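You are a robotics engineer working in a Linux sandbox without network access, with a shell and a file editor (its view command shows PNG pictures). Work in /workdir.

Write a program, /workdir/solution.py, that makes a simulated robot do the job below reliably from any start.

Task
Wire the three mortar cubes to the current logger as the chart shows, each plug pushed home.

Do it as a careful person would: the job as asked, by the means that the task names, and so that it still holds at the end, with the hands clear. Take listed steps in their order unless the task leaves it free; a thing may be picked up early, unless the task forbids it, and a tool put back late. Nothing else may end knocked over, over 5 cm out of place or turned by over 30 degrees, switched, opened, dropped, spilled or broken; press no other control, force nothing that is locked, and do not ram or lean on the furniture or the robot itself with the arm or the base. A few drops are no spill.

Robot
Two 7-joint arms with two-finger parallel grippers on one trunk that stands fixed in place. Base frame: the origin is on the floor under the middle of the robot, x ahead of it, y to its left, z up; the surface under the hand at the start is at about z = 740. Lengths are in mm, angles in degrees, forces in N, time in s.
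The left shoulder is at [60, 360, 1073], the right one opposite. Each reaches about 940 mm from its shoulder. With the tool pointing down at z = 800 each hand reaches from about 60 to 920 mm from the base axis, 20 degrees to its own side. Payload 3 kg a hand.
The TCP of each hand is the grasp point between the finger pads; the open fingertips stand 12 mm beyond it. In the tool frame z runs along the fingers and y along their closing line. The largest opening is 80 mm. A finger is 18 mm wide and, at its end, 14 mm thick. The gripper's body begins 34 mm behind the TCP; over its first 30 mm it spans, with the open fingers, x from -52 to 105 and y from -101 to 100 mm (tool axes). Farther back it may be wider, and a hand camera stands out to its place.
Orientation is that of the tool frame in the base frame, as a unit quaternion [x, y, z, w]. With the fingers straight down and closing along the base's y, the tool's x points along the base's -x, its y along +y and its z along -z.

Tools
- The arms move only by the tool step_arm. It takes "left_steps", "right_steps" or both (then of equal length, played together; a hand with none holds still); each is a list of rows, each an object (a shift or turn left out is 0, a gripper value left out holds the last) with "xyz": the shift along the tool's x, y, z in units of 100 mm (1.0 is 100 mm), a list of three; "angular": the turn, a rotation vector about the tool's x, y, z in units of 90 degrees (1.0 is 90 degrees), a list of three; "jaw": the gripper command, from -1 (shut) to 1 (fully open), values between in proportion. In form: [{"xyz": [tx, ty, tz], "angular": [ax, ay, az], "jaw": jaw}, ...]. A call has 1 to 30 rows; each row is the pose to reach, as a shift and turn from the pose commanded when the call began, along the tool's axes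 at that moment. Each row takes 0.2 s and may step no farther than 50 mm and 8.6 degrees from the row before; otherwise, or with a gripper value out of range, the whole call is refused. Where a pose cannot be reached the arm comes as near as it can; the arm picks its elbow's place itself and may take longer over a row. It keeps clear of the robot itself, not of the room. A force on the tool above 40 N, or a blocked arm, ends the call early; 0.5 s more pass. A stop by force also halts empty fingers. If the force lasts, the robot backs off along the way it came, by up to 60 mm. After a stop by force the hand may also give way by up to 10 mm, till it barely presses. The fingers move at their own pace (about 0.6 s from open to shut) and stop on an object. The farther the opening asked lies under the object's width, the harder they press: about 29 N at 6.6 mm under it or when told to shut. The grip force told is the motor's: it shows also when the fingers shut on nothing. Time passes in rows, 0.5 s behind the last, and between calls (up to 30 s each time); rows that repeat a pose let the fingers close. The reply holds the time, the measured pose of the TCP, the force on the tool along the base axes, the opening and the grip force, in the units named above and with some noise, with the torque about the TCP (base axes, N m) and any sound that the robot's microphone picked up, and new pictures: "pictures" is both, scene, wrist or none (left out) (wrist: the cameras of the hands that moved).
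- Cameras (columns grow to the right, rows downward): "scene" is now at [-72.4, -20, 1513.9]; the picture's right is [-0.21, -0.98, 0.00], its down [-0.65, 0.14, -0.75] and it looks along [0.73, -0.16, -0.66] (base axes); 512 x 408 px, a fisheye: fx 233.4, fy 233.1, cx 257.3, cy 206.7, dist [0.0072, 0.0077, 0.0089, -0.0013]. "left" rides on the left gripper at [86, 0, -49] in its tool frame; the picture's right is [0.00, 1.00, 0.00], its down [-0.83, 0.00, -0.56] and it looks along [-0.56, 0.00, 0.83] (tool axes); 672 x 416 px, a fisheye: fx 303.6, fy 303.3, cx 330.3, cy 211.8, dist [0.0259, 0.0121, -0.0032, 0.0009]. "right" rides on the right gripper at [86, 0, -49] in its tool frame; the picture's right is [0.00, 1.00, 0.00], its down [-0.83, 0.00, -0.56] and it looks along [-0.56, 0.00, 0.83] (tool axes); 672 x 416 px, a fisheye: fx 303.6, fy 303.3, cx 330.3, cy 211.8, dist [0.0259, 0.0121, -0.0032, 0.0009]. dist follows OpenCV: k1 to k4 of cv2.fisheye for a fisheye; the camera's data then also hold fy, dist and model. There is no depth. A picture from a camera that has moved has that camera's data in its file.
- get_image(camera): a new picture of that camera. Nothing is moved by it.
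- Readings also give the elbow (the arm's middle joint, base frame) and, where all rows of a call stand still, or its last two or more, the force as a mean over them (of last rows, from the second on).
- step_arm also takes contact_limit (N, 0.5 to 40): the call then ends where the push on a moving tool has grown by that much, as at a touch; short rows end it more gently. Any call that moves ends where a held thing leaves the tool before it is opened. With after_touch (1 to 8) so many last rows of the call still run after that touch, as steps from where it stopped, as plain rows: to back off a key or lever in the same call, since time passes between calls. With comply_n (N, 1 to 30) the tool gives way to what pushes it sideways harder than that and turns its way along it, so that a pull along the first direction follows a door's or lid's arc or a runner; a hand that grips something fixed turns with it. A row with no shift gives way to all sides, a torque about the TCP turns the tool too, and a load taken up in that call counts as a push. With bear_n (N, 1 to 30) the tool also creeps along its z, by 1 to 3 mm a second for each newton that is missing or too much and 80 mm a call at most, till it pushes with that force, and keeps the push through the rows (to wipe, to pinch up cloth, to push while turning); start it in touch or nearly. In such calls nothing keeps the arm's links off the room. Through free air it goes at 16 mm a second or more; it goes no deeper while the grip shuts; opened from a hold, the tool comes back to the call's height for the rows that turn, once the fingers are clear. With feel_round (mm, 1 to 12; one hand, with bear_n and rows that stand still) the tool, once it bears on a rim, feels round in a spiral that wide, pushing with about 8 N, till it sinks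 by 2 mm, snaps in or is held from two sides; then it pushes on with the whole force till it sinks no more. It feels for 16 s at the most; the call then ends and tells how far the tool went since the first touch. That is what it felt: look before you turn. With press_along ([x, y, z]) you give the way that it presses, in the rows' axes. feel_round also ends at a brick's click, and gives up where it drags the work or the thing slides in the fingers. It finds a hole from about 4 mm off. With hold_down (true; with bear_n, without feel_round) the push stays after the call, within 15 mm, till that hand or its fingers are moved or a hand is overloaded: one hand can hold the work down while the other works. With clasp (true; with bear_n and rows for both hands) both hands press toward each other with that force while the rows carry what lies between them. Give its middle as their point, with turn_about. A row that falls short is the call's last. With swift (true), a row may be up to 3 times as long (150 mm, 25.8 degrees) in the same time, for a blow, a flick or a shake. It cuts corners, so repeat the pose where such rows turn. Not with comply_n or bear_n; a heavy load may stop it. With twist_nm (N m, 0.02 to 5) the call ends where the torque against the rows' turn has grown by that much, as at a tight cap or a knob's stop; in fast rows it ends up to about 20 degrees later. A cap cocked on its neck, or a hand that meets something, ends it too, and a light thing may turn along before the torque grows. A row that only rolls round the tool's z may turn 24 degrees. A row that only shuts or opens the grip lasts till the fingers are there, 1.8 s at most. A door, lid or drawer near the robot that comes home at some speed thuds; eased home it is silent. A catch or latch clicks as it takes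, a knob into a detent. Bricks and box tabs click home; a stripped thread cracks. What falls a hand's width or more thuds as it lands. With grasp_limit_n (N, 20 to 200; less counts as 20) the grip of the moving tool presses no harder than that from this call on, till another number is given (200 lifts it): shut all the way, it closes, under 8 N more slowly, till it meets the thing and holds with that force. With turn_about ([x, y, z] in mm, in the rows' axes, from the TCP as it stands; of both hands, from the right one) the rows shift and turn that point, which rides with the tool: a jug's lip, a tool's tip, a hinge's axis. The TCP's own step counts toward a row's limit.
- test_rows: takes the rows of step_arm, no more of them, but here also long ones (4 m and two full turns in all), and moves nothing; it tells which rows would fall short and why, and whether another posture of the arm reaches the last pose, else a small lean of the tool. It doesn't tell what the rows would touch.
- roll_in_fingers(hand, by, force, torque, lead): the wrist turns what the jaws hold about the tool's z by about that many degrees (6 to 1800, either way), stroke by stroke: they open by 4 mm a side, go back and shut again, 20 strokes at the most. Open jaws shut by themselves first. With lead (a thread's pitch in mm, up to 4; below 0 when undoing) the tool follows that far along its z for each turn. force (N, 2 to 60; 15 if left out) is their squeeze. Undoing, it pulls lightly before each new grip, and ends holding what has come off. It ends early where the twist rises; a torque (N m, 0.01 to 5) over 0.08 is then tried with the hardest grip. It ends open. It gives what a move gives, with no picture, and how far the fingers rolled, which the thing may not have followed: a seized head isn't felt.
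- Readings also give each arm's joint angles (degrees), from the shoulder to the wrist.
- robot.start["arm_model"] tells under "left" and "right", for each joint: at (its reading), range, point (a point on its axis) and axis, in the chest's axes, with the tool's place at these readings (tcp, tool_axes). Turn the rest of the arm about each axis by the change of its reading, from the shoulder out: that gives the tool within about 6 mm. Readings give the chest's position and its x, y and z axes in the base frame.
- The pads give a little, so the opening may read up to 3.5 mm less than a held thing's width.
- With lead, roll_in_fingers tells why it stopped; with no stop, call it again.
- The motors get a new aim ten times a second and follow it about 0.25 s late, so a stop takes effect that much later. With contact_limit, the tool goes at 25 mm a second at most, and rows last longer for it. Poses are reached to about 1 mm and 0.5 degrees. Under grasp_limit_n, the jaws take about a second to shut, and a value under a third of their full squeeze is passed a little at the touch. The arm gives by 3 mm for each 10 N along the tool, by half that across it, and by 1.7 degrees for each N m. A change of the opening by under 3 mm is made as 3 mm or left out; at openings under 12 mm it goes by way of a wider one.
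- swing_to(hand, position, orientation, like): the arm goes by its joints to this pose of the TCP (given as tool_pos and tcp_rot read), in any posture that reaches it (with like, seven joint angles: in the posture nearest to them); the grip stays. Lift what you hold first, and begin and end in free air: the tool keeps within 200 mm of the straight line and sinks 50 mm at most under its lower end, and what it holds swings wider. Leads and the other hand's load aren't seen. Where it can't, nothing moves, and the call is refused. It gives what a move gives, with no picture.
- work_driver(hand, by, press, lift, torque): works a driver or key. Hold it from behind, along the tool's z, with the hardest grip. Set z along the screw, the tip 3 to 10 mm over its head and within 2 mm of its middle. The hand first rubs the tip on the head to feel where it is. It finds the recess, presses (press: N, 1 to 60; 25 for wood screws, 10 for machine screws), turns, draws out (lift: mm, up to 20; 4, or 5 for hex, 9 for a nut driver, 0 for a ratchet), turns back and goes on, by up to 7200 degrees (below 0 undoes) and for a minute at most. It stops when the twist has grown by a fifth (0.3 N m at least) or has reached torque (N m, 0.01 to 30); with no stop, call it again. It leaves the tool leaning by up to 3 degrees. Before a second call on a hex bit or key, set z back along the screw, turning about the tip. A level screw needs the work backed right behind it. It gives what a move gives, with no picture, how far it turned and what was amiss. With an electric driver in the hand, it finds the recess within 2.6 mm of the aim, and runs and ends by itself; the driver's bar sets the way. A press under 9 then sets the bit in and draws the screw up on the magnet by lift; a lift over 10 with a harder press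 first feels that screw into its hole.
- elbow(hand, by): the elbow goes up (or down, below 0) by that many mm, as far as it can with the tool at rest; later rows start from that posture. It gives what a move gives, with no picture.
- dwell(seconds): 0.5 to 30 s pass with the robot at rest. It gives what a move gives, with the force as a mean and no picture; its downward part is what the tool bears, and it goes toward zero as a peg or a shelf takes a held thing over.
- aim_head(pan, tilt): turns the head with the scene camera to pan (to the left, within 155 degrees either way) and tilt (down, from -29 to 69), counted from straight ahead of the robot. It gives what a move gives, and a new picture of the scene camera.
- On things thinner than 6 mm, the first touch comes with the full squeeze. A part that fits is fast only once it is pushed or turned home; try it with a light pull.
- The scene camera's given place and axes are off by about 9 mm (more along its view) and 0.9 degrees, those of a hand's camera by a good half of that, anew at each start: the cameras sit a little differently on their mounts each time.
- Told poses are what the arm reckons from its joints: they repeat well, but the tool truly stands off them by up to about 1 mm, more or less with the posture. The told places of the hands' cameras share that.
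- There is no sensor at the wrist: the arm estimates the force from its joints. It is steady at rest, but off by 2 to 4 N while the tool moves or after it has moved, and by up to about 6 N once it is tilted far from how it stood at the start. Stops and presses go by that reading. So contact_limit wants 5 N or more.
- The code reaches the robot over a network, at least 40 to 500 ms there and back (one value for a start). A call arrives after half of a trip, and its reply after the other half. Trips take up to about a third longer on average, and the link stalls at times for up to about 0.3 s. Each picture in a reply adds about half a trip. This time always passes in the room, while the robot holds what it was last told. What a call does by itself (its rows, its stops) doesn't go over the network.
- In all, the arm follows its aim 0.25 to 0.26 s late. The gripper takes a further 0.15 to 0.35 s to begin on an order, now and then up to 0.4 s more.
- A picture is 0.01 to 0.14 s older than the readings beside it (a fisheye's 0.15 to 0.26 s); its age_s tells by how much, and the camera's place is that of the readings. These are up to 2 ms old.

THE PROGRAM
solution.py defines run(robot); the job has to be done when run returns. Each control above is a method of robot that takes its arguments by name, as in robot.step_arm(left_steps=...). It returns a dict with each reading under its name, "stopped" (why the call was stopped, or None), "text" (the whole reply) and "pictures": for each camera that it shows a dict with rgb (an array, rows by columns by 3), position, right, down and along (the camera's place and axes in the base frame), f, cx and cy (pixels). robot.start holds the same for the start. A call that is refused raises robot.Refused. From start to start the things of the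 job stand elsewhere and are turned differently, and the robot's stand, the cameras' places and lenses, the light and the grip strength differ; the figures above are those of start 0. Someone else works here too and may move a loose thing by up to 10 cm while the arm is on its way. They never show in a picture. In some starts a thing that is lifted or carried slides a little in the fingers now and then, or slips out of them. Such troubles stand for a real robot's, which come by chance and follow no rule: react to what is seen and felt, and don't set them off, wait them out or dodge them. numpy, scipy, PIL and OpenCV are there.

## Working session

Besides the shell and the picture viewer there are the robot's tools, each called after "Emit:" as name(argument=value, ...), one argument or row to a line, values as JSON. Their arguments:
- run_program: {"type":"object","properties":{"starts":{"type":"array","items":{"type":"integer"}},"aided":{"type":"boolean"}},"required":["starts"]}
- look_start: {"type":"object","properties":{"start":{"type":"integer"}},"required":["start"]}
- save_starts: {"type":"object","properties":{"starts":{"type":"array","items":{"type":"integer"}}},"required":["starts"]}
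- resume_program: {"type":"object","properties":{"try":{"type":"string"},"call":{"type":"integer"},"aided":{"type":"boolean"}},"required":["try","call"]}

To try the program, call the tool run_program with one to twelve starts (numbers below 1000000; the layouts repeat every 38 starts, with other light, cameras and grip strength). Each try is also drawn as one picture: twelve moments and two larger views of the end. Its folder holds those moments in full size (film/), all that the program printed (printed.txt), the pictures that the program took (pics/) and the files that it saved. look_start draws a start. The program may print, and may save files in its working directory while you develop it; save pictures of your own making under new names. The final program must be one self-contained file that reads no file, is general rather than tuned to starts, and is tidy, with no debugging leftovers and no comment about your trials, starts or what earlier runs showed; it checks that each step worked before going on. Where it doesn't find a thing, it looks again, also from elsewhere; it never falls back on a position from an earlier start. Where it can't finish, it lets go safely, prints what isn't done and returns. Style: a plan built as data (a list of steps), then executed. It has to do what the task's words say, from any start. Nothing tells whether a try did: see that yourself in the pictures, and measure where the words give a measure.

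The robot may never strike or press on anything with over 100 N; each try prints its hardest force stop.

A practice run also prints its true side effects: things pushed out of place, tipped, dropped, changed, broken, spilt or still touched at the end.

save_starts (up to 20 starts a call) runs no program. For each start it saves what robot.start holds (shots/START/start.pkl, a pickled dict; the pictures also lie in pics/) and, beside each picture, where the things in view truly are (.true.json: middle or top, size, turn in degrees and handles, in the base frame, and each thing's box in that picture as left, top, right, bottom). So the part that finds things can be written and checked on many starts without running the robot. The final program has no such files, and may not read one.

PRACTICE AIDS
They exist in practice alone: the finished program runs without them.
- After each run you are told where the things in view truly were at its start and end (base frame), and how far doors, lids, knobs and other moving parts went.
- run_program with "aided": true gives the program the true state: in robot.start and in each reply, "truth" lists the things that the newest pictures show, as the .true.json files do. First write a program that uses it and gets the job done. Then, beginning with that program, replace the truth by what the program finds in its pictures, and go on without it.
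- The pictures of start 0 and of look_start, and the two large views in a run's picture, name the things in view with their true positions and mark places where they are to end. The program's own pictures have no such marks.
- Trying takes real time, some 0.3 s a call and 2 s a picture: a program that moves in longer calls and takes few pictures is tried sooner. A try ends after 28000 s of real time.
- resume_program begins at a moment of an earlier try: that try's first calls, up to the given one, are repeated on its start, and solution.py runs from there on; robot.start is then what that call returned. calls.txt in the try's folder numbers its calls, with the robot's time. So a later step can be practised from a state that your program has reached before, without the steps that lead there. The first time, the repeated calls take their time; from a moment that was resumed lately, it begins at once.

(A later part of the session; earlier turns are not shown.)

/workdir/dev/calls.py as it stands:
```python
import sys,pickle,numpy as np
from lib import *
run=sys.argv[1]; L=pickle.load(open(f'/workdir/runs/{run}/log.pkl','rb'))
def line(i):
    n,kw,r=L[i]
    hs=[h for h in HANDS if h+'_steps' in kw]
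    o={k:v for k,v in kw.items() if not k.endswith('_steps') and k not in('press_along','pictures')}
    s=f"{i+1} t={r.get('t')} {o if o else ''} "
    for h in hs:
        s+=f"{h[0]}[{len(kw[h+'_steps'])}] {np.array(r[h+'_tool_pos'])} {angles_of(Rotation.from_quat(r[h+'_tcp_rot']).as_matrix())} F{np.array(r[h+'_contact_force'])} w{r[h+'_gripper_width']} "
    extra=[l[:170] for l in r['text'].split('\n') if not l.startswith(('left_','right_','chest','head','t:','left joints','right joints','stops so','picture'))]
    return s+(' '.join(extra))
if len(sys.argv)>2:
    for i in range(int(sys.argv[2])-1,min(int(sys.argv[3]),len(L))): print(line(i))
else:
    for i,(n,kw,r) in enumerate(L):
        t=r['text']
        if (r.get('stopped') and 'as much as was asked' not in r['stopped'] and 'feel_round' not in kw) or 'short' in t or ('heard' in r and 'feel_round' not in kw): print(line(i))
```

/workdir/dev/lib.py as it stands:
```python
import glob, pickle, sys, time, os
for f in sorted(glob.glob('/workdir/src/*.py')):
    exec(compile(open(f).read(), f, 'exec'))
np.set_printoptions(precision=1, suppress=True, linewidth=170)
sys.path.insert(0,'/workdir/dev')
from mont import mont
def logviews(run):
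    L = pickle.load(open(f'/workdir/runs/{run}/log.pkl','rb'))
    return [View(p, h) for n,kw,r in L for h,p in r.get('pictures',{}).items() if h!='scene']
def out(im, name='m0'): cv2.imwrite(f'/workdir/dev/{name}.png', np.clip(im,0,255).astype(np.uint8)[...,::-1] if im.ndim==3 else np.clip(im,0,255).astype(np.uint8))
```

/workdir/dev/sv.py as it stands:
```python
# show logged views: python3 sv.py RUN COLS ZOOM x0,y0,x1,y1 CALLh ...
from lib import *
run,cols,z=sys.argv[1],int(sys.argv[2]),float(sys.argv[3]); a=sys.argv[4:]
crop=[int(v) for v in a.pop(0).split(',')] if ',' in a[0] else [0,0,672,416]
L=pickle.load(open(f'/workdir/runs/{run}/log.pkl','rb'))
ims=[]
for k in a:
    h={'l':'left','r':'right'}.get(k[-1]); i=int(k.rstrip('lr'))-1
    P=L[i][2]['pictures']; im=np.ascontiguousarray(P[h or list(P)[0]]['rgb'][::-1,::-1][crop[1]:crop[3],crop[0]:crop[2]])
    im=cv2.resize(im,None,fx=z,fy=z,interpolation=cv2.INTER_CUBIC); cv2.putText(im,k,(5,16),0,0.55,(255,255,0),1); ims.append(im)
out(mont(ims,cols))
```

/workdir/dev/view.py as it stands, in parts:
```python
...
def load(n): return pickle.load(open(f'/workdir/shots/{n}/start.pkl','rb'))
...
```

```bash
cd /workdir; cut -c1-200 runs/010_start0/notes.txt | grep -v -e '^ straighten' -e '^ glare' | head -230
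```

```text
things [(([690.7, -77. , 779. ]), 1.1), (([661.8, 267.6, 798.9]), 1.3), (([697.1, 151.4, 798.8]), -3.2), (([ 673.1, -298.2,  800.2]), 3.1)]
 push cube A left way 100.0 went 48.8 stopped in row 14 (left hand): the force on the tool changed by as much as 
seat cube A slid 48.8 [710.2 271.4 798.9] -0.3 due 0 t 47.7 call 18
 push cube C right way 160.0 went 37.7 stopped in row 8 (right hand): the force on the tool changed by as much as 
 drag [-2.7 -7.4 -6.5] [-1.9 -3.4  0.5] stopped in row 1 (right hand): the force on the tool passed its limit at 40
seat cube C slid 37.7 [ 711.2 -290.8  800.2] 0.5 due 0 t 68.7 call 27
 push the logger right way 160.0 went 20.7 stopped in row 29 (right hand): the force on the tool changed by as much as
seat the logger slid 20.7 [712.1 -75.4 779. ] 0.4 due 0 t 83.9 call 33
 push cube B left way 75.0 went 13.3 stopped in row 23 (left hand): the force on the tool changed by as much as 
 drag [-2.2 -0.2 -6.4] [-13.7   1.3   0.3] None
seat cube B slid 13.3 [711.5 144.5 798.8] -0.2 due 0 t 104.8 call 41
plug red 2 [612.   18.4] -104 seen True -> the logger 4 t 107.6 call 42
 inspect 0.98 off [ 1.  -0.6  0. ] -0.5
 choice rake left cost 0.86 trouble 0.06 tilt 20.0 yaw 0
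 rake [641.3  39.1 745.5] 20.0 touch 0.3 way 28
plug red 2 [582.6  18.8] -104 seen True -> the logger 4 t 129.7 call 52
 inspect 0.99 off [ 0.1 -0.   0. ] 0.5
 choice plug left cost 1.3 trouble 1.1 tilt 16.0 yaw -104
 hover 0.98 [ 0.9 -0.7  0. ] -0.5
 touch 0.4 rise 3.8 opening 17.0 width 9.8
 carried {0, 1, 2, 4, 5} [-1.9 -1.5  0. ] 0.0 w 9.8 F [-0.2 -0.4 -1. ] side False
 feel 4 [31.1  1.5 -6.2] [-0.3 -8.9  1.9] snap [21.9, 0.2, 0.3] [-10.3   6.    5. ] 10.1 hand): it sank and bears again, or i
plug red 3 [652.2   6.1] -114 seen True -> cube B 0 t 170.8 call 67
 inspect 0.99 off [0.4 0.5 0. ] 0.5
 choice rake left cost 0.86 trouble 0.06 tilt 30.0 yaw 0
 rake [682.8  17.6 745.5] 30.0 touch 0.6 way 68
plug red 3 [576.6   9.6] -139 seen True -> cube B 0 t 194.8 call 78
 inspect 0.99 off [0.6 1.1 0. ] -1.0
 choice plug left cost 0.24 trouble 0.03 tilt 10.0 yaw -140
 hover 0.98 [-4.2 -1.1  0. ] -0.5
 touch 0.6 rise 0.0 opening 22.0 width 10.1
 carried {0, 1} [ 0.5 -0.1  0. ] -0.2 w 10.1 F [-0.9 -1.  -0.9] side False
 feel 4 [18.9  0.9 -1.9] [ 0.2 -3.2  0.5] snap [14.6, 0.1, 1.7] [-3.6  1.  -1.6] 10.1 hand): it sank and bears again, or i
plug black 10 [ 588.2 -188.7] 87 seen True -> the logger 1 t 237.4 call 95
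 inspect 0.8 off [1.7 0.8 0. ] 0.0
 choice plug right cost 0.15 trouble 0.0 tilt 10.0 yaw 87
 hover 0.81 [1.8 2.  0. ] 0.0
 touch 0.8 rise 0.0 opening 22.0 width 10.1
 carried {0, 1, 2, 3, 4, 5} [ 1.7  1.9 -0. ] -0.0 w 10.1 F [ 0.2 -2.   0.1] side False
 feel 4 [19.1  0.1  0.7] [ 0.1 -1.2 -0.5] snap [17.8, -0.2, 1.4] [-1.8 -1.3  0.3] 10.1  hand): it sank and bears again, or 
plug black 11 [ 630.2 -189.8] 93 seen True -> cube C 1 t 275.1 call 110
 inspect 0.81 off [2.4 0.5 0. ] 0.5
 choice rake right cost 0.84 trouble 0.04 tilt 20.0 yaw 0
 rake [ 652.6 -201.3  745.5] 20.0 touch 0.8 way 84
plug black 11 [ 545.1 -183.2] 94 seen True -> cube C 1 t 303.0 call 121
 inspect 0.63 off [1.  1.6 0. ] 0.0
 choice cable right cost 2.78 trouble 1.48 tilt 4.0 yaw -90
 draw out 193 touch 0.9 width 2.7
 lay down (([ 507. , -247.3,  745.5]), -60) 1.42
plug black 11 [ 561.7 -163.4] 22 seen True -> cube C 1 t 341.9 call 138
 inspect 0.78 off [0.8 0.3 0. ] 0.5
 choice plug right cost 0.08 trouble 0.0 tilt 10.0 yaw 23
 hover 0.84 [-1.2  1.7  0. ] -0.5
 touch 0.8 rise 0.0 opening 22.0 width 10.1
 carried {1} [ 0.3 -0.4  0. ] 0.5 w 10.1 F [ 0.2 -0.8  0.1] side False
 feel 4 [18.5 -0.5 -0.2] [-0.5 -0.7  0. ] snap [16.8, 0.2, 0.4] [-3.4 -1.2  0.4] 10.1  hand): it sank and bears again, or 
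plug black 8 [518.5 -38.9] 74 seen True -> cube B 1 t 379.3 call 153
 inspect 0.68 off [0.7 2.3 0. ] -2.0
 choice plug right cost 3.13 trouble 3.0 tilt 10.0 yaw 72
 hover 0.75 [-0.5  1.8  0. ] 1.0
 touch 3.6 rise 3.8 opening 22.0 width 10.1
 backing out
 carried {0, 1} [1.7 2.5 0. ] -0.2 w 10.1 F [-1.3 -2.8 -0.1] side False
 feel 4 [28.1 -1.5 -6.4] [ 0.3 -8.9 -1.5] snap [32.2, -2.3, 0.3] [-5.8 -3.6  1.9] 10.1  hand): it sank and bears again, or 
plug black 9 [608.3  26.3] 107 seen True -> the logger 5 t 421.3 call 169
 inspect 0.81 off [2.3 3.9 0. ] -1.0
 choice rake left cost 0.84 trouble 0.04 tilt 20.0 yaw 0
 rake [636.8  18.6 745.5] 20.0 touch 0.7 way 28
plug black 9 [576.5  27.5] 116 seen True -> the logger 5 t 449.0 call 180
 inspect 0.83 off [1.  0.5 0. ] 1.0
 choice cable right cost 2.32 trouble 1.08 tilt 4.0 yaw 40
 draw out 185 touch 0.7 width 2.3
 lay down (([ 419.5, -252.8,  745.5]), 40) 1.48
plug black 9 [ 593.5 -126.1] 37 seen True -> the logger 5 t 484.5 call 195
 inspect 0.85 off [1.4 1.6 0. ] 0.0
 choice plug right cost 0.09 trouble 0.0 tilt 10.0 yaw 37
 hover 0.89 [0.6 0.4 0. ] -1.5
 touch 0.6 rise 0.0 opening 22.0 width 10.1
 carried {0, 1, 2, 3, 4, 5} [ 0.6 -0.1 -0. ] 0.5 w 10.1 F [-0.4 -1.9 -0.3] side False
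 feel 4 [18.3 -0.6  0.4] [-0.4 -0.8 -0.4] snap [16.5, 0.3, 0.5] [-2.1 -3.1 -0.6] 10.1  hand): it sank and bears again, or 
plug black 7 [513.2  19.5] -88 seen True -> the logger 3 t 519.4 call 210
 inspect 0.83 off [-0.4 -0.6  0. ] 0.5
 choice plug left cost 0.47 trouble 0.32 tilt 10.0 yaw -88
 hover 0.86 [-0.  -0.1  0. ] -0.5
 touch 3.9 rise 3.8 opening 22.0 width 10.1
 carried {0, 1, 3, 4, 5} [-1.1 -1.3 -0. ] -0.0 w 10.1 F [-0.6 -0.3 -1. ] side False
 feel 4 [28.1  1.8 -6. ] [-0.1 -7.4  1.3] snap [22.1, 0.7, -0.4] [-3.3 -0.1 -1.6] 10.1 hand): it sank and bears again, or i
plug black 6 [558.5  10.3] -132 seen True -> cube A 1 t 558.9 call 225
 inspect 0.89 off [ 1.1 -0.6  0. ] 0.0
 choice plug left cost 0.2 trouble 0.0 tilt 10.0 yaw -132
 hover 0.85 [-0.6 -1.7  0. ] 0.5
 touch 0.6 rise 0.0 opening 22.0 width 10.1
 backing out
 carried {0, 1} [2.1 0.4 0. ] -0.1 w 10.1 F [-1.3 -1.4 -1.8] side False
 feel 4 [17.2  0.9  0.6] [ 0.1 -1.4  0.2] snap [12.5, 0.1, 0.7] [-1.5 -0.4 -1.4] 10.1 hand): it sank and bears again, or i
plug red 5 [ 477.2 -126.8] 68 seen True -> the logger 0 t 598.1 call 241
 inspect 0.66 off [0.9 2.6 0. ] 0.5
 choice cable right cost 1.45 trouble 0.18 tilt 4.0 yaw 68
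 draw out 58 touch 0.8 width 2.7
 lay down (([ 399.2, -170.2,  745.5]), 68) 1.52
 not shown the logger moved 16.7
 not shown cube C moved 30.7
plug red 5 [ 420.6 -118.4] 72 seen True -> the logger 0 t 642.8 call 260
 push cube C right way 160.0 went 1.8 stopped in row 16 (right hand): the force on the tool changed by as much as
seat cube C slid 12.0 [ 709.4 -266.9  800.2] 0.5 due 3 t 653.9 call 266
 push the logger right way 160.0 went 7.8 stopped in row 20 (right hand): the force on the tool passed its limit at 1
seat the logger slid 8.0 [710.2 -75.1 779. ] 1.1 due 3 t 666.8 call 272
 push cube C right way 160.0 went -12.8 stopped in row 8 (right hand): the force on the tool changed by as much as 
seat cube C slid 2.0 [ 707.3 -266.8  800.2] 0.5 due 0 t 677.2 call 278
 push the logger right way 160.0 went 1.2 stopped in row 18 (right hand): the force on the tool changed by as much as
seat the logger slid 3.8 [712.9 -73.  779. ] 0.3 due 0 t 689.5 call 284
plug red 5 [ 421.8 -118.5] 70 seen True -> the logger 0 t 692.8 call 285
 inspect 0.7 off [0.6 1.7 0. ] -3.0
 choice cable right cost 2.03 trouble 0.72 tilt 4.0 yaw 97
 draw out 144 touch 2.2 width 2.7
 lay down (([ 459.8, -355.8,  745.5]), 97) 0.87
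plug red 5 [ 434.9 -209.3] 81 seen True -> the logger 0 t 728.2 call 300
 inspect 0.97 off [1.1 1.3 0. ] -2.5
 choice plug right cost 0.38 trouble 0.25 tilt 10.0 yaw 78
 hover 0.97 [-4.5  0.7  0. ] -0.5
 touch 0.5 rise 3.8 opening 22.0 width 10.1
 backing out
 carried {0, 2, 3, 4, 5} [-0.5 -0.7 -0. ] 0.4 w 10.1 F [-0.1 -3.  -0.7] side False
 feel 4 [ 6.3  5.3 -0.2] [ 0.2 -0.2 -0.2] None [4.9, 4.4, 0.5] [-7.1 -0.5 -4.2] 10.1 
 feel 8 [26.3 -3.6 -3.3] [ 0.9  0.9 -1.2] None [19.6, -2.9, -3.6] [-2.1 -3.   1.1] 10.5  hand): it sank and bears again, or 
SETBACK a plug would not go home call 317
 lay down (([602.7,  46.3, 745.5]), 1) 0.21
plug red 5 [607.8  42.6] -33 seen True -> the logger 0 t 805.6 call 325
 inspect 0.67 off [-2.6  1.5  0. ] 0.0
 choice plug left cost 0.15 trouble 0.0 tilt 22.0 yaw -33
 hover 0.56 [-5.7 -1.   0. ] -1.0
 touch 0.5 rise 0.0 opening 22.0 width 10.5
 backing out
 carried {0, 1, 2, 3, 4} [ 0. -2.  0.] -0.0 w 10.5 F [-0.3  0.5 -0.9] side False
 feel 4 [26.7  0.5 -6.7] [ 0.1  3.1 -0.2] None [22.0, 0.7, -8.1] [-0.6 -0.3 -0.8] 10.9 hand): it sank and bears again, or i
 feel 8 [26.6 -1.  -5.4] [ 1.3 -0.  -3.6] None [1.4, -0.6, -5.9] [-5.4  2.9  0.2] 10.9 hand): the force on the tool passed 
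SETBACK a plug would not go home call 344
 lay down (([601.8, -95.7, 745.5]), 1) 1.36
plug red 5 [ 614.1 -103.7] -24 seen True -> the logger 0 t 886.7 call 352
 inspect 0.98 off [ 0.5 -0.2  0. ] -0.5
 choice plug left cost 0.42 trouble 0.35 tilt 10.0 yaw -25
 hover 1.0 [-0.3  0.1  0. ] 1.0
 touch 3.7 rise 3.8 opening 22.0 width 10.1
 carried {0, 1, 2, 3, 5} [-0.   1.4  0. ] -0.1 w 10.1 F [-1.   0.1 -1.1] side False
 feel 4 [20.7 -0.1 -1.9] [ 0.3 -3.3  0.8] snap [14.7, 0.0, 0.2] [-3.  -0.9 -2.1] 10.1 hand): it sank and bears again, or i
plug red 4 [ 411.7 -103.9] 54 seen True -> cube C 0 t 922.9 call 367
 inspect 0.98 off [1.9 1.9 0. ] -0.5
 choice plug right cost 0.15 trouble 0.04 tilt 10.0 yaw 54
 hover 0.99 [0.3 1.  0. ] -0.5
 touch 0.6 rise 0.0 opening 22.0 width 10.1
 backing out
 carried {0, 1} [2.5 0.7 0. ] 0.5 w 10.1 F [-0.3 -1.5 -0.3] side False
 feel 4 [ 6.1 -3.5 -0.4] [-0.7  0.2  4.1] None [0.8, -3.3, -0.6] [-11.5  -4.    7.6] 10.1 
 feel 8 [ 7.2 -4.7 -3. ] [-2.1 -3.2  0.4] None [3.7, -4.3, -0.1] [-0.4 -1.7 -0.6] 10.1  hand): it sank and bears again, or 
SETBACK a plug would not go home call 385
 lay down (([ 601.7, -314.3,  745.5]), -2) 0.69
plug red 4 [ 603.2 -321.8] -25 seen True -> cube C 0 t 1009.9 call 395
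 inspect 0.97 off [0.1 0.1 0. ] -0.5
 choice plug right cost 0.11 trouble 0.0 tilt 16.0 yaw -26
 hover 0.99 [-2.7  0.3  0. ] 1.0
 touch 1.0 rise 0.0 opening 22.0 width 10.1
 carried {0, 1} [-0.5 -3.7  0. ] 0.5 w 10.1 F [-0.4 -2.4 -0.4] side False
 feel 4 [ 4.6 -3.3  1.1] [-0.4 -0.1  2. ] None [2.6, -3.1, 1.0] [-5.6 -1.4  0.6] 10.1 
 feel 8 [ 6.9 -4.8  4.1] [-0.4 -1.3 -1.1] None [4.7, -5.0, 4.2] [-7.2  3.3  0.2] 10.1 
SETBACK a plug would not go home call 411
 lay down (([ 601.7, -214.3,  745.5]), 0) 0.62
plug red 4 [ 606.4 -221.8] -44 seen True -> cube C 0 t 1089.4 call 419
 inspect 0.96 off [ 0.2 -1.   0. ] 1.0
 choice plug right cost 0.21 trouble 0.05 tilt 22.0 yaw -43
 hover 0.96 [-2.1  1.   0. ] -0.5
 touch 0.8 rise 0.0 opening 17.0 width 10.1
 carried {0, 1} [-0.7 -5.5  0. ] 0.5 w 10.1 F [-0.3 -2.5 -0.2] side False
 feel 4 [7.3 1.8 1.4] [-0.1 -0.8 -0.4] None [5.1, 1.7, 2.1] [-9.3 -3.2 -1.8] 10.1 
 feel 8 [8.5 1.  3.1] [-0.3 -0.9  1.2] None [5.9, 1.0, 4.7] [-8.7  1.4 -4.4] 10.1 
SETBACK a plug would not go home call 435
 lay down (([ 601.7, -314.3,  745.5]), 0) 0.62
plug red 4 [ 603.9 -317.5] -21 seen True -> cube C 0 t 1170.3 call 443
 inspect 0.98 off [-0.2  0.2  0. ] 0.0
 choice plug right cost 0.07 trouble 0.0 tilt 10.0 yaw -21
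 hover 0.99 [-1.5  0.4  0. ] 0.0
 touch 0.8 rise 0.0 opening 22.0 width 10.1
 carried {0, 1} [0.3 0.  0. ] 0.5 w 10.1 F [-0.6 -2.6  0.2] side False
 feel 4 [ 5.7 -0.7 -3.7] [-0.9 -0.   3. ] None [2.0, -1.3, -3.8] [-9.5 -8.1  5.9] 10.1 
 feel 8 [ 7.5  4.3 -4.7] [-0.2 -0.1  0.2] None [5.0, 3.4, -4.4] [-5.3 -2.9 -0.2] 10.1 
SETBACK a plug would not go home call 459
 lay down (([ 601.7, -214.3,  745.5]), 0) 0.54
 not shown cube C moved 12.2
plug red 4 [ 608.  -222.1] -44 seen True -> cube C 0 t 1255.9 call 469
 push cube C right way 160.0 went -8.7 stopped in row 10 (right hand): the force on the tool changed by as much as
seat cube C slid 0.5 [ 708.2 -286.9  800.2] 0.5 due 0 t 1265.8 call 475
plug red 4 [ 607.8 -221.5] -44 seen True -> cube C 0 t 1269.7 call 476
 inspect 0.97 off [-0.9  0.3  0. ] 0.5
 choice plug right cost 0.2 trouble 0.04 tilt 22.0 yaw -44
 hover 0.99 [-3.   0.1  0. ] -0.5
 touch 0.5 rise 0.0 opening 22.0 width 10.1
 carried {0, 1} [ 1.4 -0.7 -0. ] 0.5 w 10.1 F [-0.7 -2.3 -1. ] side False
 feel 4 [5.2 1.9 2.1] [ 0.7 -0.6 -1.5] None [2.6, 2.2, 1.9] [-10.4  -3.   -4.4] 10.1 
 feel 8 [ 6.4 -3.8  2.5] [-1.1 -1.8  2.1] None [5.8, -4.8, 3.6] [-7.3 -0.3 -6.3] 10.1 
SETBACK a plug would not go home call 492
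 lay down (([ 601.7, -334.3,  745.5]), -1) 0.67
 not shown cube C moved 8.8
plug red 4 [ 600.2 -337.9] -24 seen True -> cube C 0 t 1355.8 call 502
 push cube C right way 160.0 went -1.0 stopped in row 14 (right hand): the force on the tool changed by as much as
seat cube C slid 4.0 [ 706.7 -292.3  800.2] 0.5 due 3 t 1366.6 call 508
 push cube C right way 160.0 went -5.3 stopped in row 12 (right hand): the force on the tool changed by as much as
seat cube C slid 2.9 [ 709.3 -293.6  800.2] 0.5 due 0 t 1377.5 call 514
plug red 4 [ 601.2 -339.4] -30 seen True -> cube C 0 t 1380.8 call 515
 inspect 0.98 off [0.8 0.8 0. ] 0.0
 choice plug right cost 0.11 trouble 0.0 tilt 16.0 yaw -30
 hover 1.0 [-0.6 -0.7  0. ] 0.5
 touch 0.8 rise 0.0 opening 22.0 width 10.1
 carried {0, 1} [-1.6  0.1  0. ] 0.5 w 10.1 F [-0.9 -2.3  0.3] side False
 feel 4 [ 9.3 -3.  -3.2] [-1.8  0.3  2.6] None [3.1, -2.3, -3.2] [-7.9 -8.   5.8] 10.5 
 feel 8 [11.2 -7.   1.5] [-1.3 -1.5 -0.1] None [5.3, -6.5, 4.9] [-8.7  1.2 -2.9] 10.1 
SETBACK a plug would not go home call 531
 lay down (([ 601.7, -214.3,  745.5]), -1) 0.92
 not shown cube C moved 14.2
plug red 4 [ 604.4 -220.8] -45 seen True -> cube C 0 t 1467.2 call 541
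 push cube C right way 160.0 went 12.5 stopped in row 21 (right hand): the force on the tool changed by as much as
seat cube C slid 12.5 [ 710.9 -305.3  800.2] 0.5 due 0 t 1479.5 call 547
plug red 4 [ 604.3 -220.4] -44 seen True -> cube C 0 t 1483.3 call 548
 inspect 0.97 off [ 0.5 -0.3  0. ] 0.0
 choice plug right cost 0.21 trouble 0.05 tilt 22.0 yaw -44
 hover 0.99 [-1.8 -0.7  0. ] 0.0
 touch 0.9 rise 0.0 opening 17.0 width 10.1
 carried {0, 1} [ 0.9 -0.9 -0. ] 0.5 w 10.1 F [ 0.3 -0.7 -0.6] side False
 feel 4 [18.9 -0.5 -1.4] [ 0.2 -0.8 -0.5] snap [17.3, -0.9, -0.9] [-2.2 -2.9 -0.9] 10.1  hand): it sank and bears again, or 
plug red 1 [421.1  12.9] -85 seen True -> the logger 2 t 1518.5 call 563
 inspect 0.99 off [ 0.5 -0.9  0. ] 1.0
 choice cable left cost 1.97 trouble 0.68 tilt 4.0 yaw -88
```

View /workdir/runs/010_start0/film.png

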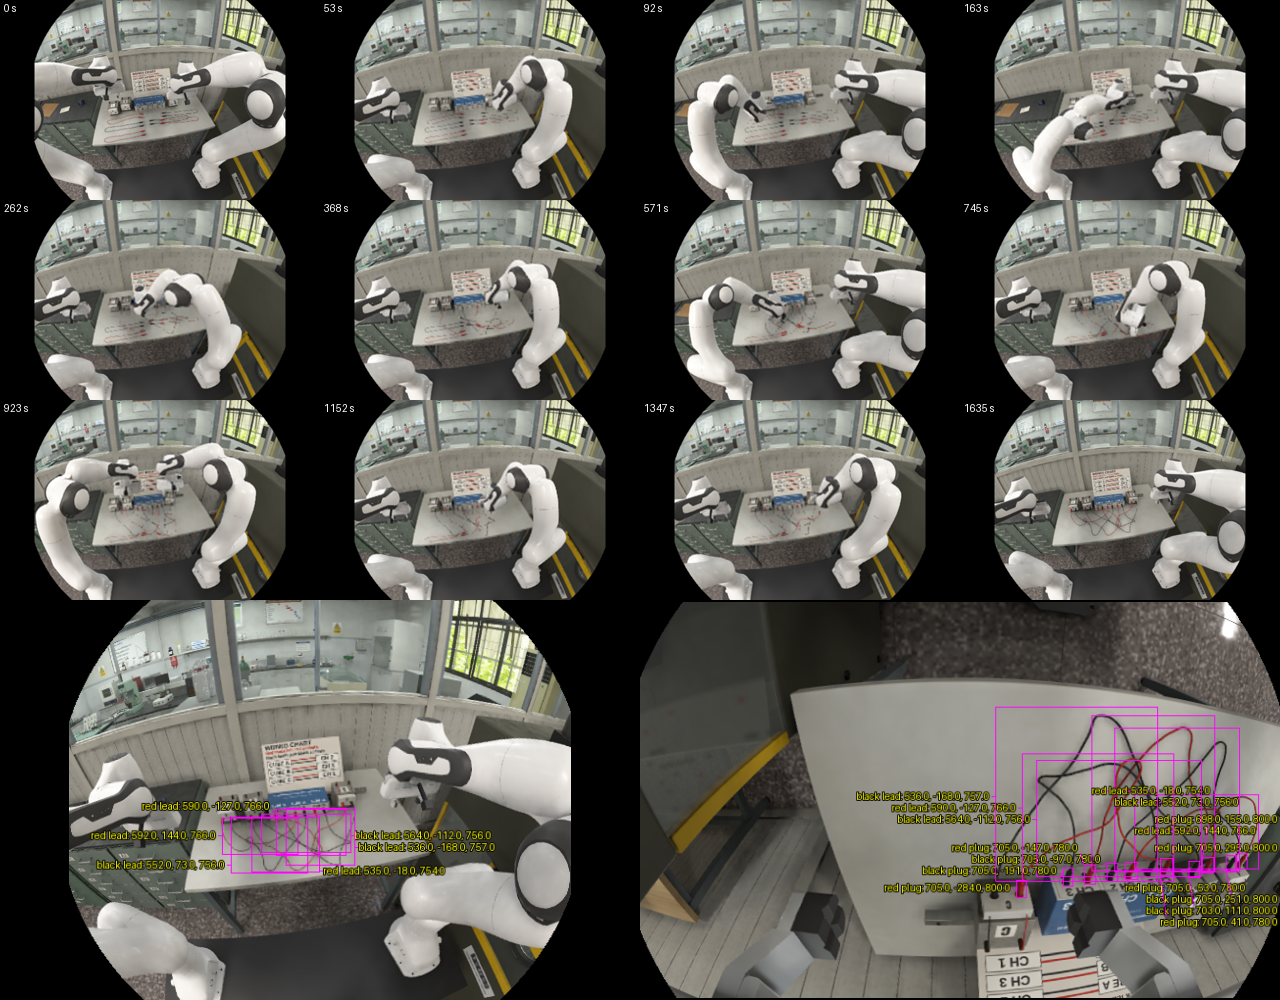

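```bash
cd /workdir; cut -c1-170 runs/010_start10/notes.txt | grep -v -e '^ straighten' -e '^ glare' -e '^ inspect' -e '^ hover' | head -130
```

```text
things [(([629.3, -74.3, 778. ]), -2.1), (([617.2, 262.8, 798.8]), 21.1), (([642.3, 148.6, 798.5]), -3.9), (([ 651.3, -297. ,  798.8]), 1.8)]
 push cube A left way 80.0 went 38.0 stopped in row 9 (left hand): the force on the tool changed by as much as w
 drag [-0.4  0.6 -0.5] [-13.5   0.5  -0.7] None
seat cube A slid 41.5 [657.2 315.2 798.8] 4.9 due 4 t 62.1 call 20
 push the logger right way 160.0 went 27.0 stopped in row 30 (right hand): the force on the tool passed its limit at 8
seat the logger slid 27.0 [655.7 -77.1 778. ] 1.2 due 0 t 81.6 call 27
 push cube B left way 160.0 went 18.0 stopped in row 26 (left hand): the force on the tool changed by as much as 
 drag [-2.6 -0.9 -1.8] [-14.1   2.   -0.9] None
seat cube B slid 18.0 [662.1 138.7 798.5] -0.3 due 0 t 107.1 call 36
 push cube C right way 160.0 went 9.5 stopped in row 21 (right hand): the force on the tool changed by as much as
seat cube C slid 9.5 [ 661.2 -293.4  798.8] 0.3 due 0 t 125.7 call 44
 push cube A left way 160.0 went 1.9 stopped in row 17 (left hand): the force on the tool passed its limit at 13
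 drag [-2.2 -0.2 -6.3] [-13.    1.3  -1. ] None
seat cube A slid 12.4 [660.6 327.2 798.8] -0.9 due 0 t 145.7 call 52
 not shown cube A moved 0.4
plug black 10 [ 559.  -133.3] 108 seen True -> cube B 1 t 158.6 call 57
 choice rake left cost 0.86 trouble 0.06 tilt 20.0 yaw 0
 rake [ 590.3 -152.   745.5] 20.0 touch 0.1 way 28
 not shown cube A moved 0.8
plug black 10 [ 529.6 -131.8] 108 seen True -> cube B 1 t 195.7 call 71
 choice plug right cost 0.17 trouble 0.0 tilt 10.0 yaw 108
 touch 0.3 rise 0.0 opening 22.0 width 10.1
 carried {0, 1} [-1.3  0.9  0. ] 0.2 w 10.1 F [0.3 0.7 0.1] side False
 feel 4 [20.1 -0.9  0.5] [-0.5 -1.3 -1.2] snap [18.2, -0.6, 2.0] [-2.   0.4  1.1] 10.1  hand): it sank and bears again, or 
 not shown cube A moved 1.1
plug black 11 [ 600.5 -117.5] 115 seen True -> the logger 5 t 246.3 call 89
 choice rake left cost 0.86 trouble 0.06 tilt 30.0 yaw 0
 rake [ 630.9 -129.9  745.5] 30.0 touch 0.0 way 76
 not shown cube A moved 0.3
plug black 11 [ 512.2 -130.1] 152 seen True -> the logger 5 t 284.2 call 103
 choice plug right cost 0.22 trouble 0.0 tilt 10.0 yaw 150
 touch 0.3 rise 0.0 opening 22.0 width 10.1
 carried {0, 1, 2, 3, 4, 5} [ 2.  -1.1  0. ] 1.2 w 10.1 F [ 0.5  0.5 -0.3] side False
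 feel 4 [18.4 -0.9  1.7] [-0.1 -0.9 -0.3] snap [20.2, -0.5, 2.6] [-2.7  2.2 -0.6] 10.1  hand): it sank and bears again, or 
 not shown cube A moved 1.2
plug red 4 [510.7 -23.2] -101 seen True -> the logger 4 t 335.9 call 122
 choice plug left cost 0.16 trouble 0.0 tilt 10.0 yaw -100
 touch 0.1 rise 0.0 opening 22.0 width 10.1
 carried {0, 1, 2, 4, 5} [-0.6 -0.1 -0. ] 1.7 w 10.4 F [-0.3  0.3 -1.3] side False
 feel 4 [18.  -0.8  1.3] [-0.2 -1.   0.8] snap [18.1, 0.3, 1.7] [-2.   0.9  3. ] 10.1 hand): it sank and bears again, or i
 not shown cube A moved 1.0
plug red 5 [554.8 -37.6] -139 seen True -> cube B 0 t 380.0 call 138
 choice rake left cost 0.84 trouble 0.04 tilt 20.0 yaw 0
 rake [603.  -31.5 745.5] 20.0 touch 0.2 way 20
 not shown cube A moved 1.2
plug red 5 [539.7 -49.1] -140 seen True -> cube B 0 t 406.9 call 149
 choice plug left cost 0.45 trouble 0.24 tilt 10.0 yaw -143
 touch 0.0 rise 3.8 opening 22.0 width 9.9
 backing out
 carried {0, 1} [ 1.4 -0.9  0. ] 0.2 w 9.9 F [-0.4 -0.1 -0.9] side False
 feel 4 [27.4  0.1 -1.7] [-0.3 -4.2  0.5] snap [22.0, 0.4, 0.6] [-2.   0.  -2.3] 9.9 hand): it sank and bears again, or i
 not shown cube A moved 0.7
plug red 0 [ 493.3 -232.3] 94 seen True -> the logger 0 t 458.3 call 167
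 choice cable right cost 1.42 trouble 0.12 tilt 4.0 yaw 87
 draw out 50 touch 0.5 width 2.0
 lay down (([ 363.7, -348.3,  745.5]), 87) 1.39
 not shown cube A moved 2.0
plug red 0 [ 364.8 -298.5] 89 seen True -> the logger 0 t 503.0 call 185
 choice plug right cost 0.15 trouble 0.0 tilt 10.0 yaw 89
 touch 0.3 rise 0.0 opening 22.0 width 10.1
 carried {0, 1, 2, 3, 4, 5} [1.9 0.2 0. ] 1.9 w 10.1 F [ 0.7 -0.7  0.1] side False
 feel 4 [25.4  1.4  1. ] [-1.2 -1.6 -0.9] snap [26.1, 3.1, 2.6] [-1.   2.4  1.4] 10.1  hand): it sank and bears again, or 
 not shown cube A moved 1.8
plug red 1 [ 526.6 -246.3] 68 seen True -> cube C 0 t 554.0 call 204
 choice cable right cost 1.3 trouble 0.02 tilt 4.0 yaw 64
 draw out 34 touch 0.5 width 2.0
 lay down (([ 534. , -368.9,  745.5]), 64) 0.67
 not shown cube A moved 0.3
plug red 1 [ 550.8 -339.4] 52 seen True -> cube C 0 t 595.8 call 221
 choice plug right cost 0.11 trouble 0.0 tilt 10.0 yaw 53
 touch 0.3 rise 0.0 opening 22.0 width 10.1
 carried {0, 1} [0.4 0.6 0. ] 0.2 w 10.1 F [ 0.1  0.3 -0.1] side False
 feel 4 [18.6 -1.3  0.2] [-0.3 -1.4 -0.1] snap [6.0, 0.1, 0.4] [-1.   1.   0.9] 10.1  hand): it sank and bears again, or 
 not shown cube A moved 0.9
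plug black 6 [412.8 -49.1] -76 seen True -> the logger 3 t 641.8 call 238
 choice cable left cost 1.4 trouble 0.12 tilt 4.0 yaw -68
 draw out 50 touch 0.0 width 1.7
 lay down (([490.2,  88.2, 745.5]), -68) 1.3
 not shown cube A moved 0.6
plug black 6 [506.4  38.6] -74 seen True -> the logger 3 t 683.8 call 255
 choice plug left cost 0.13 trouble 0.0 tilt 10.0 yaw -74
 touch 0.1 rise 0.0 opening 22.0 width 10.1
 backing out
 carried {0, 1, 3, 4, 5} [1.5 2.  0. ] -0.5 w 10.4 F [0.4 1.1 0.4] side False
 feel 4 [ 7.8 -0.7  2.8] [ 0.5 -0.6  1. ] None [7.0, -0.2, 3.7] [-4.6  3.   1. ] 10.1 hand): it sank and bears again, or i
 feel 8 [ 9.8 -0.6  1.4] [ 0.6 -0.6  0.6] None [8.5, -0.5, 3.1] [-0.5  1.8 -2.8] 10.1 hand): it sank and bears again, or i
SETBACK a plug would not go home call 271
 lay down (([551. , -96.2, 745.5]), 0) 0.22
 not shown cube A moved 0.8
plug black 6 [555.8 -98. ] -8 seen True -> the logger 3 t 751.3 call 281
 choice plug left cost 0.43 trouble 0.37 tilt 10.0 yaw -4
 touch 3.4 rise 3.8 opening 22.0 width 10.1
 carried {0, 1, 3, 4, 5} [-0.9  0.4  0. ] -0.4 w 10.1 F [0.7 0.3 0. ] side False
 feel 4 [22.1 -1.3 -1.8] [ 0.2 -3.6  0.4] snap [22.3, -1.4, 0.5] [ 0.6  0.7 -0.7] 9.9 hand): it sank and bears again, or i
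 not shown cube A moved 1.0
plug black 7 [469.7 -58.4] -88 seen True -> cube A 1 t 802.6 call 299
 choice plug left cost 0.59 trouble 0.44 tilt 10.0 yaw -86
 touch 3.4 rise 3.8 opening 22.0 width 10.4
 carried {0, 1} [-0.4  0.8  0. ] -0.9 w 11.3 F [ -6.6 -17.3 -10.9] side True
 feel 4 [21.8 -4.3 -2.7] [ 1.1 -1.6 -1.2] None [7.8, -4.6, -0.6] [-4.  -1.5 -0.7] 11.0 hand): it sank and bears again, or i
 feel 8 [20.6 -3.5 -1. ] [ 0.6 -0.7 -1.2] None [0.6, -2.4, 0.3] [-2.  -1.2 -1.1] 11.0 hand): the force on the tool passed 
SETBACK a plug would not go home call 316
 lay down (([550.1, 224.2, 745.5]), 0) 0.85
SETBACK the sockets of the logger were not found again call 331
SETBACK the sockets of the logger were not found again call 341
SETBACK the sockets of the logger were not found again call 352
SETBACK the sockets of the logger were not found again call 363
SETBACK the sockets of the logger were not found again call 375
SETBACK the sockets of the logger were not found again call 387
SETBACK the sockets of the logger were not found again call 399
SETBACK the sockets of the logger were not found again call 411
SETBACK the sockets of the logger were not found again call 423
SETBACK the sockets of the logger were not found again call 435
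SETBACK the sockets of the logger were not found again call 447
SETBACK the sockets of the logger were not found again call 455
SETBACK the sockets of the logger were not found again call 464
SETBACK the sockets of the logger were not found again call 472
SETBACK the sockets of the logger were not found again call 480
SETBACK the sockets of the logger were not found again call 488
SETBACK the sockets of the logger were not found again call 496
SETBACK the sockets of the logger were not found again call 505
SETBACK the sockets of the logger were not found again call 513
SETBACK the sockets of the logger were not found again call 521
SETBACK the sockets of the logger were not found again call 529
SETBACK the sockets of the logger were not found again call 537
SETBACK the sockets of the logger were not found again call 546
SETBACK the sockets of the logger were not found again call 555
SETBACK the sockets of the logger were not found again call 564
SETBACK the sockets of the logger were not found again call 575
SETBACK the sockets of the logger were not found again call 584
```

View /workdir/runs/010_start10/film.png

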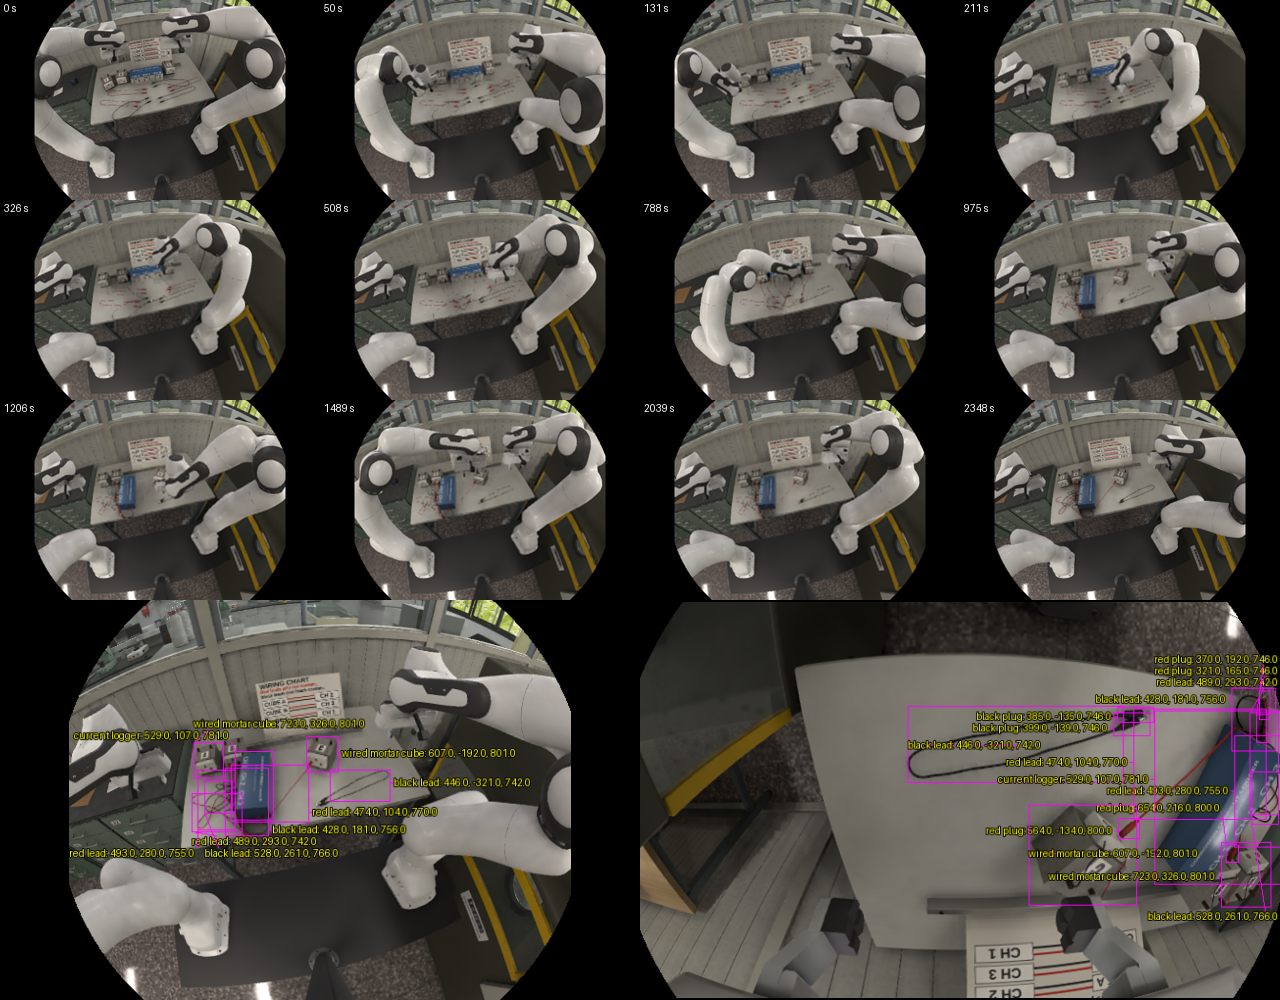

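```bash
cd /workdir/dev; python3 calls.py 010_start10 296 318 | cut -c1-230; python3 - <<'E'
import pickle
L=pickle.load(open('/workdir/runs/010_start10/log.pkl','rb'))
print([(i+1,list(r['pictures'])) for i,(n,k,r) in enumerate(L) if r.get('pictures') and 275<i<330])
E
```

```text
296 t=793.2  l[2] [640.1 -99.2 904.8] [-0.1  6.4  0.4] F[-1.1  0.3 -1.7] w24.1 
297 t=795.6  l[7] [ 540.3   84.3 1000. ] [ -0.2 -17.8   0.1] F[0.6 2.4 0.5] w80.0 r[7] [ 539.6 -235.5  999. ] [ -0.2 -18.2  -0.3] F[-0.9  0.9  0.4] w80.0 
298 t=799.8  r[6] [ 391.1 -399.3 1060. ] [ 0.2 -0.2  0. ] F[-0.6  1.6 -0.2] w80.0 
299 t=802.6  l[8] [555.3 327.7 904.7] [0.  4.9 0. ] F[-1.6  0.1 -0.3] w80.0 
300 t=806.0  l[11] [541.4 -58.7 905.1] [ -0.2 -14.1  -0. ] F[ 0.7  1.  -1.5] w80.0 
301 t=810.5  l[16] [469.4 -58.5 813.1] [-85.9  10.    0.1] F[-1.   0.8 -1.1] w22.3 
302 t=812.2  l[3] [469.9 -58.7 770.6] [-85.9  10.    0.1] F[1.2 0.2 1.2] w22.3 
303 t=815.1 {'contact_limit': 5.0} l[11] [470.5 -59.  756.8] [-86.   10.2   0.4] F[1.  0.5 0.2] w22.6 stopped in row 10 (left hand): the force on the tool changed by as much as was asked; the commanded pose now lies on the row's l
304 t=816.2  l[1] [469.3 -57.6 757. ] [-85.9  10.   -0.1] F[ 2.3 -0.8  1. ] w22.9 
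305 t=818.5  l[5] [470.6 -58.1 758.2] [-86.   10.2   0.2] F[ 5.2 -1.5  1.2] w10.4 
306 t=823.8  l[22] [563.5 268.3 898.5] [-1.4  9.5 -0.2] F[ -6.4 -18.2 -13.1] w11.3 
307 t=824.8  l[1] [563.9 268.8 898.5] [-1.4  9.6 -0.1] F[ -5.8 -17.2 -12.5] w11.3 
308 t=826.9  l[4] [565.1 329.8 900.2] [-1.3  9.6 -0.1] F[ -6.6 -17.3 -10.9] w11.3 
309 t=829.5  l[7] [606.  306.5 810.6] [-0.9  9.9  0.2] F[-0.6  1.5  0.5] w11.0 
310 t=831.0  l[3] [620.6 306.9 810.5] [-0.9  9.9  0.1] F[-0.3  0.4 -0.5] w11.0 
311 t=836.9 {'bear_n': 30.0, 'feel_round': 4} l[10] [650.4 301.1 809.5] [ 0.2  8.4 -1.2] F[-4.  -1.5 -0.7] w11.0 the left tool went since the first touch: [7.8, -4.6, -0.6] stopped in row 10 (left hand): it sank and bears again, o
312 t=839.5  l[9] [617.1 302.7 809.4] [ 0.2  8.5 -1. ] F[-0.3  2.1 -2.2] w11.0 
313 t=840.8  l[2] [621.4 307.4 811. ] [-0.8 10.2 -0.2] F[-1.7  0.3 -1.5] w11.0 
314 t=845.9 {'bear_n': 30.0, 'feel_round': 8} l[10] [649.  302.2 810.7] [-0.2  9.3 -1.2] F[-2.  -1.2 -1.1] w11.0 the left tool went since the first touch: [0.6, -2.4, 0.3] stopped in row 10 (left hand): the force on the tool passe
315 t=848.6  l[9] [617.9 303.5 811.2] [-0.4  9.5 -1.2] F[-1.7  1.5 -0.3] w11.0 
316 t=850.0  l[3] [577.7 305.  810.6] [-0.4  9.5 -1.2] F[ 0.2  2.2 -2.1] w11.0 
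317 t=852.3  l[6] [548.9 224.8 814.7] [-0.5  9.4  0. ] F[-0.6  2.6 -0.9] w11.0 
318 t=853.9  l[3] [550.1 223.  786.6] [-0.8  9.7 -2.3] F[-7.1  4.5 24.9] w11.0 
[(279, ['right', 'left']), (281, ['left']), (283, ['right']), (285, ['left']), (290, ['left']), (295, ['left']), (297, ['right', 'left']), (299, ['left']), (300, ['left']), (301, ['left']), (307, ['left']), (308, ['left']), (324, ['right', 'left']), (326, ['right', 'left']), (328, ['right']), (329, ['right']), (330, ['right'])]
```

```bash
cd /workdir/dev; python3 sv.py 010_start10 2 1.0 297l 297r 300l 301l 307l 308l
```

```text
(no output)
```

View /workdir/dev/m0.png

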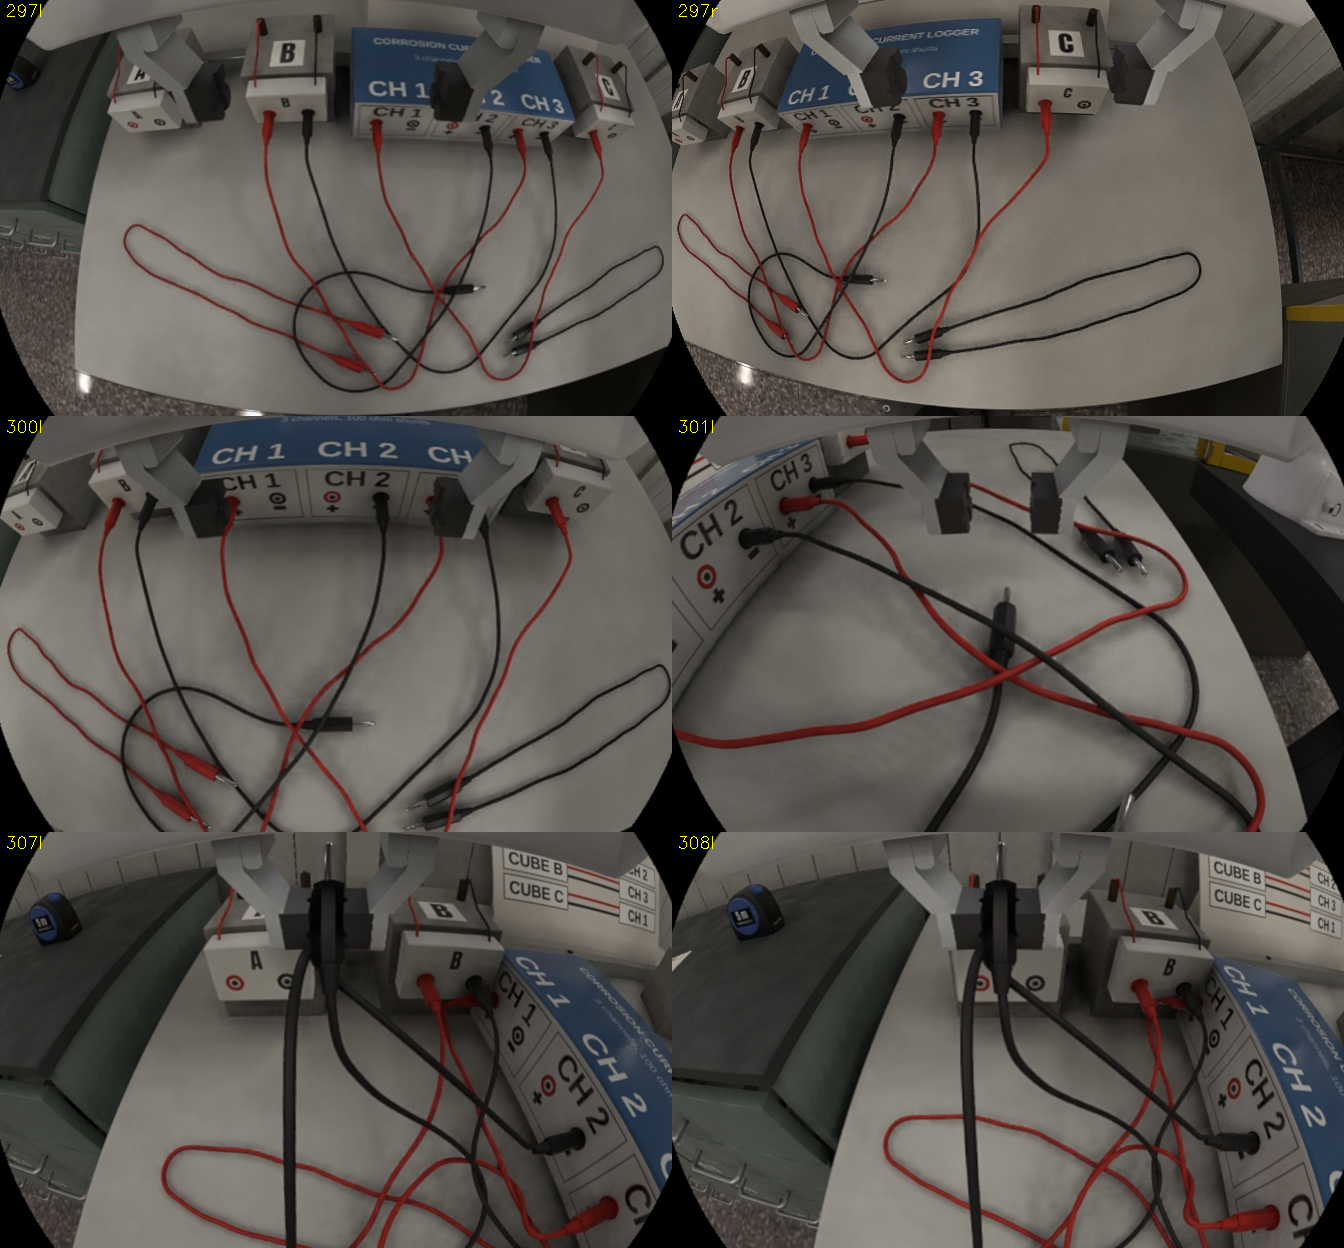

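```bash
cd /workdir/dev; python3 - <<'E'
import pickle
L=pickle.load(open('/workdir/runs/010_start0/log.pkl','rb'))
print([(i+1,''.join(h[0] for h in r['pictures'])) for i,(n,k,r) in enumerate(L) if r.get('pictures') and 250<i<400])
E
python3 sv.py 010_start0 2 1.0 256l 256r 258r 260r 266r 278r; python3 calls.py 010_start0 254 261 | cut -c1-200
```

```text
[(256, 'rl'), (259, 'r'), (260, 'r'), (266, 'r'), (272, 'r'), (278, 'r'), (284, 'r'), (285, 'rl'), (287, 'r'), (300, 'rl'), (302, 'r'), (303, 'r'), (309, 'r'), (325, 'rl'), (327, 'r'), (330, 'l'), (336, 'l'), (352, 'rl'), (354, 'l'), (355, 'l'), (360, 'l'), (365, 'l'), (367, 'rl'), (370, 'r'), (371, 'r'), (377, 'r'), (393, 'rl'), (397, 'r'), (398, 'r')]
254 t=627.4  r[4] [ 402.1 -170.6  804.2] [67.7  4.1 -0. ] F[ 7.  -0.1 -1.6] w20.7 
255 t=628.7  r[3] [ 402.5 -170.3  903.8] [67.6  4.2 -0.2] F[13.1  1.6 -6.1] w19.9 
256 t=631.6  l[11] [591.9  83.5 998.8] [  0.3 -18.1   0.2] F[ 0.1  2.1 -1. ] w79.6 r[11] [ 591.2 -237.6  999.5] [ -0.1 -18.1  -0.1] F[ 0.1  0.6 -0.2] w79.6 
257 t=633.3 {'hand': 'right', 'position': [590.9450714651334, -236.70352784839906, 999.85], 'like': [13.073553512453511, 0.0, 0.0, 108.6, 0.0, 75.2, 13.114901954531552], 'orientation': [0.000299880923
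258 t=637.2  l[10] [ 388.4  399.7 1059.9] [0.1 0.2 0.1] F[ 1.9 -0.7 -1.4] w79.6 
259 t=639.4  r[7] [605.4  -7.7 905.6] [-0.2  4.8 -0.2] F[-0.6 -1.9  0.6] w79.6 
260 t=642.8  r[8] [ 606.5 -269.2  904.3] [0. 5. 0.] F[-0.5 -1.5 -0.8] w79.6 
261 t=644.6  r[4] [ 650.8 -264.6  883.1] [ 0.4 24.8 -0.1] F[-1.  -3.5 -0.8] w0.0 Traceback (most recent call last):
  File "/workdir/dev/sv.py", line 9, in <module>
    P=L[i][2]['pictures']; im=np.ascontiguousarray(P[h or list(P)[0]]['rgb'][::-1,::-1][crop[1]:crop[3],crop[0]:crop[2]])
                                                   ~^^^^^^^^^^^^^^^^^
KeyError: 'right'
```

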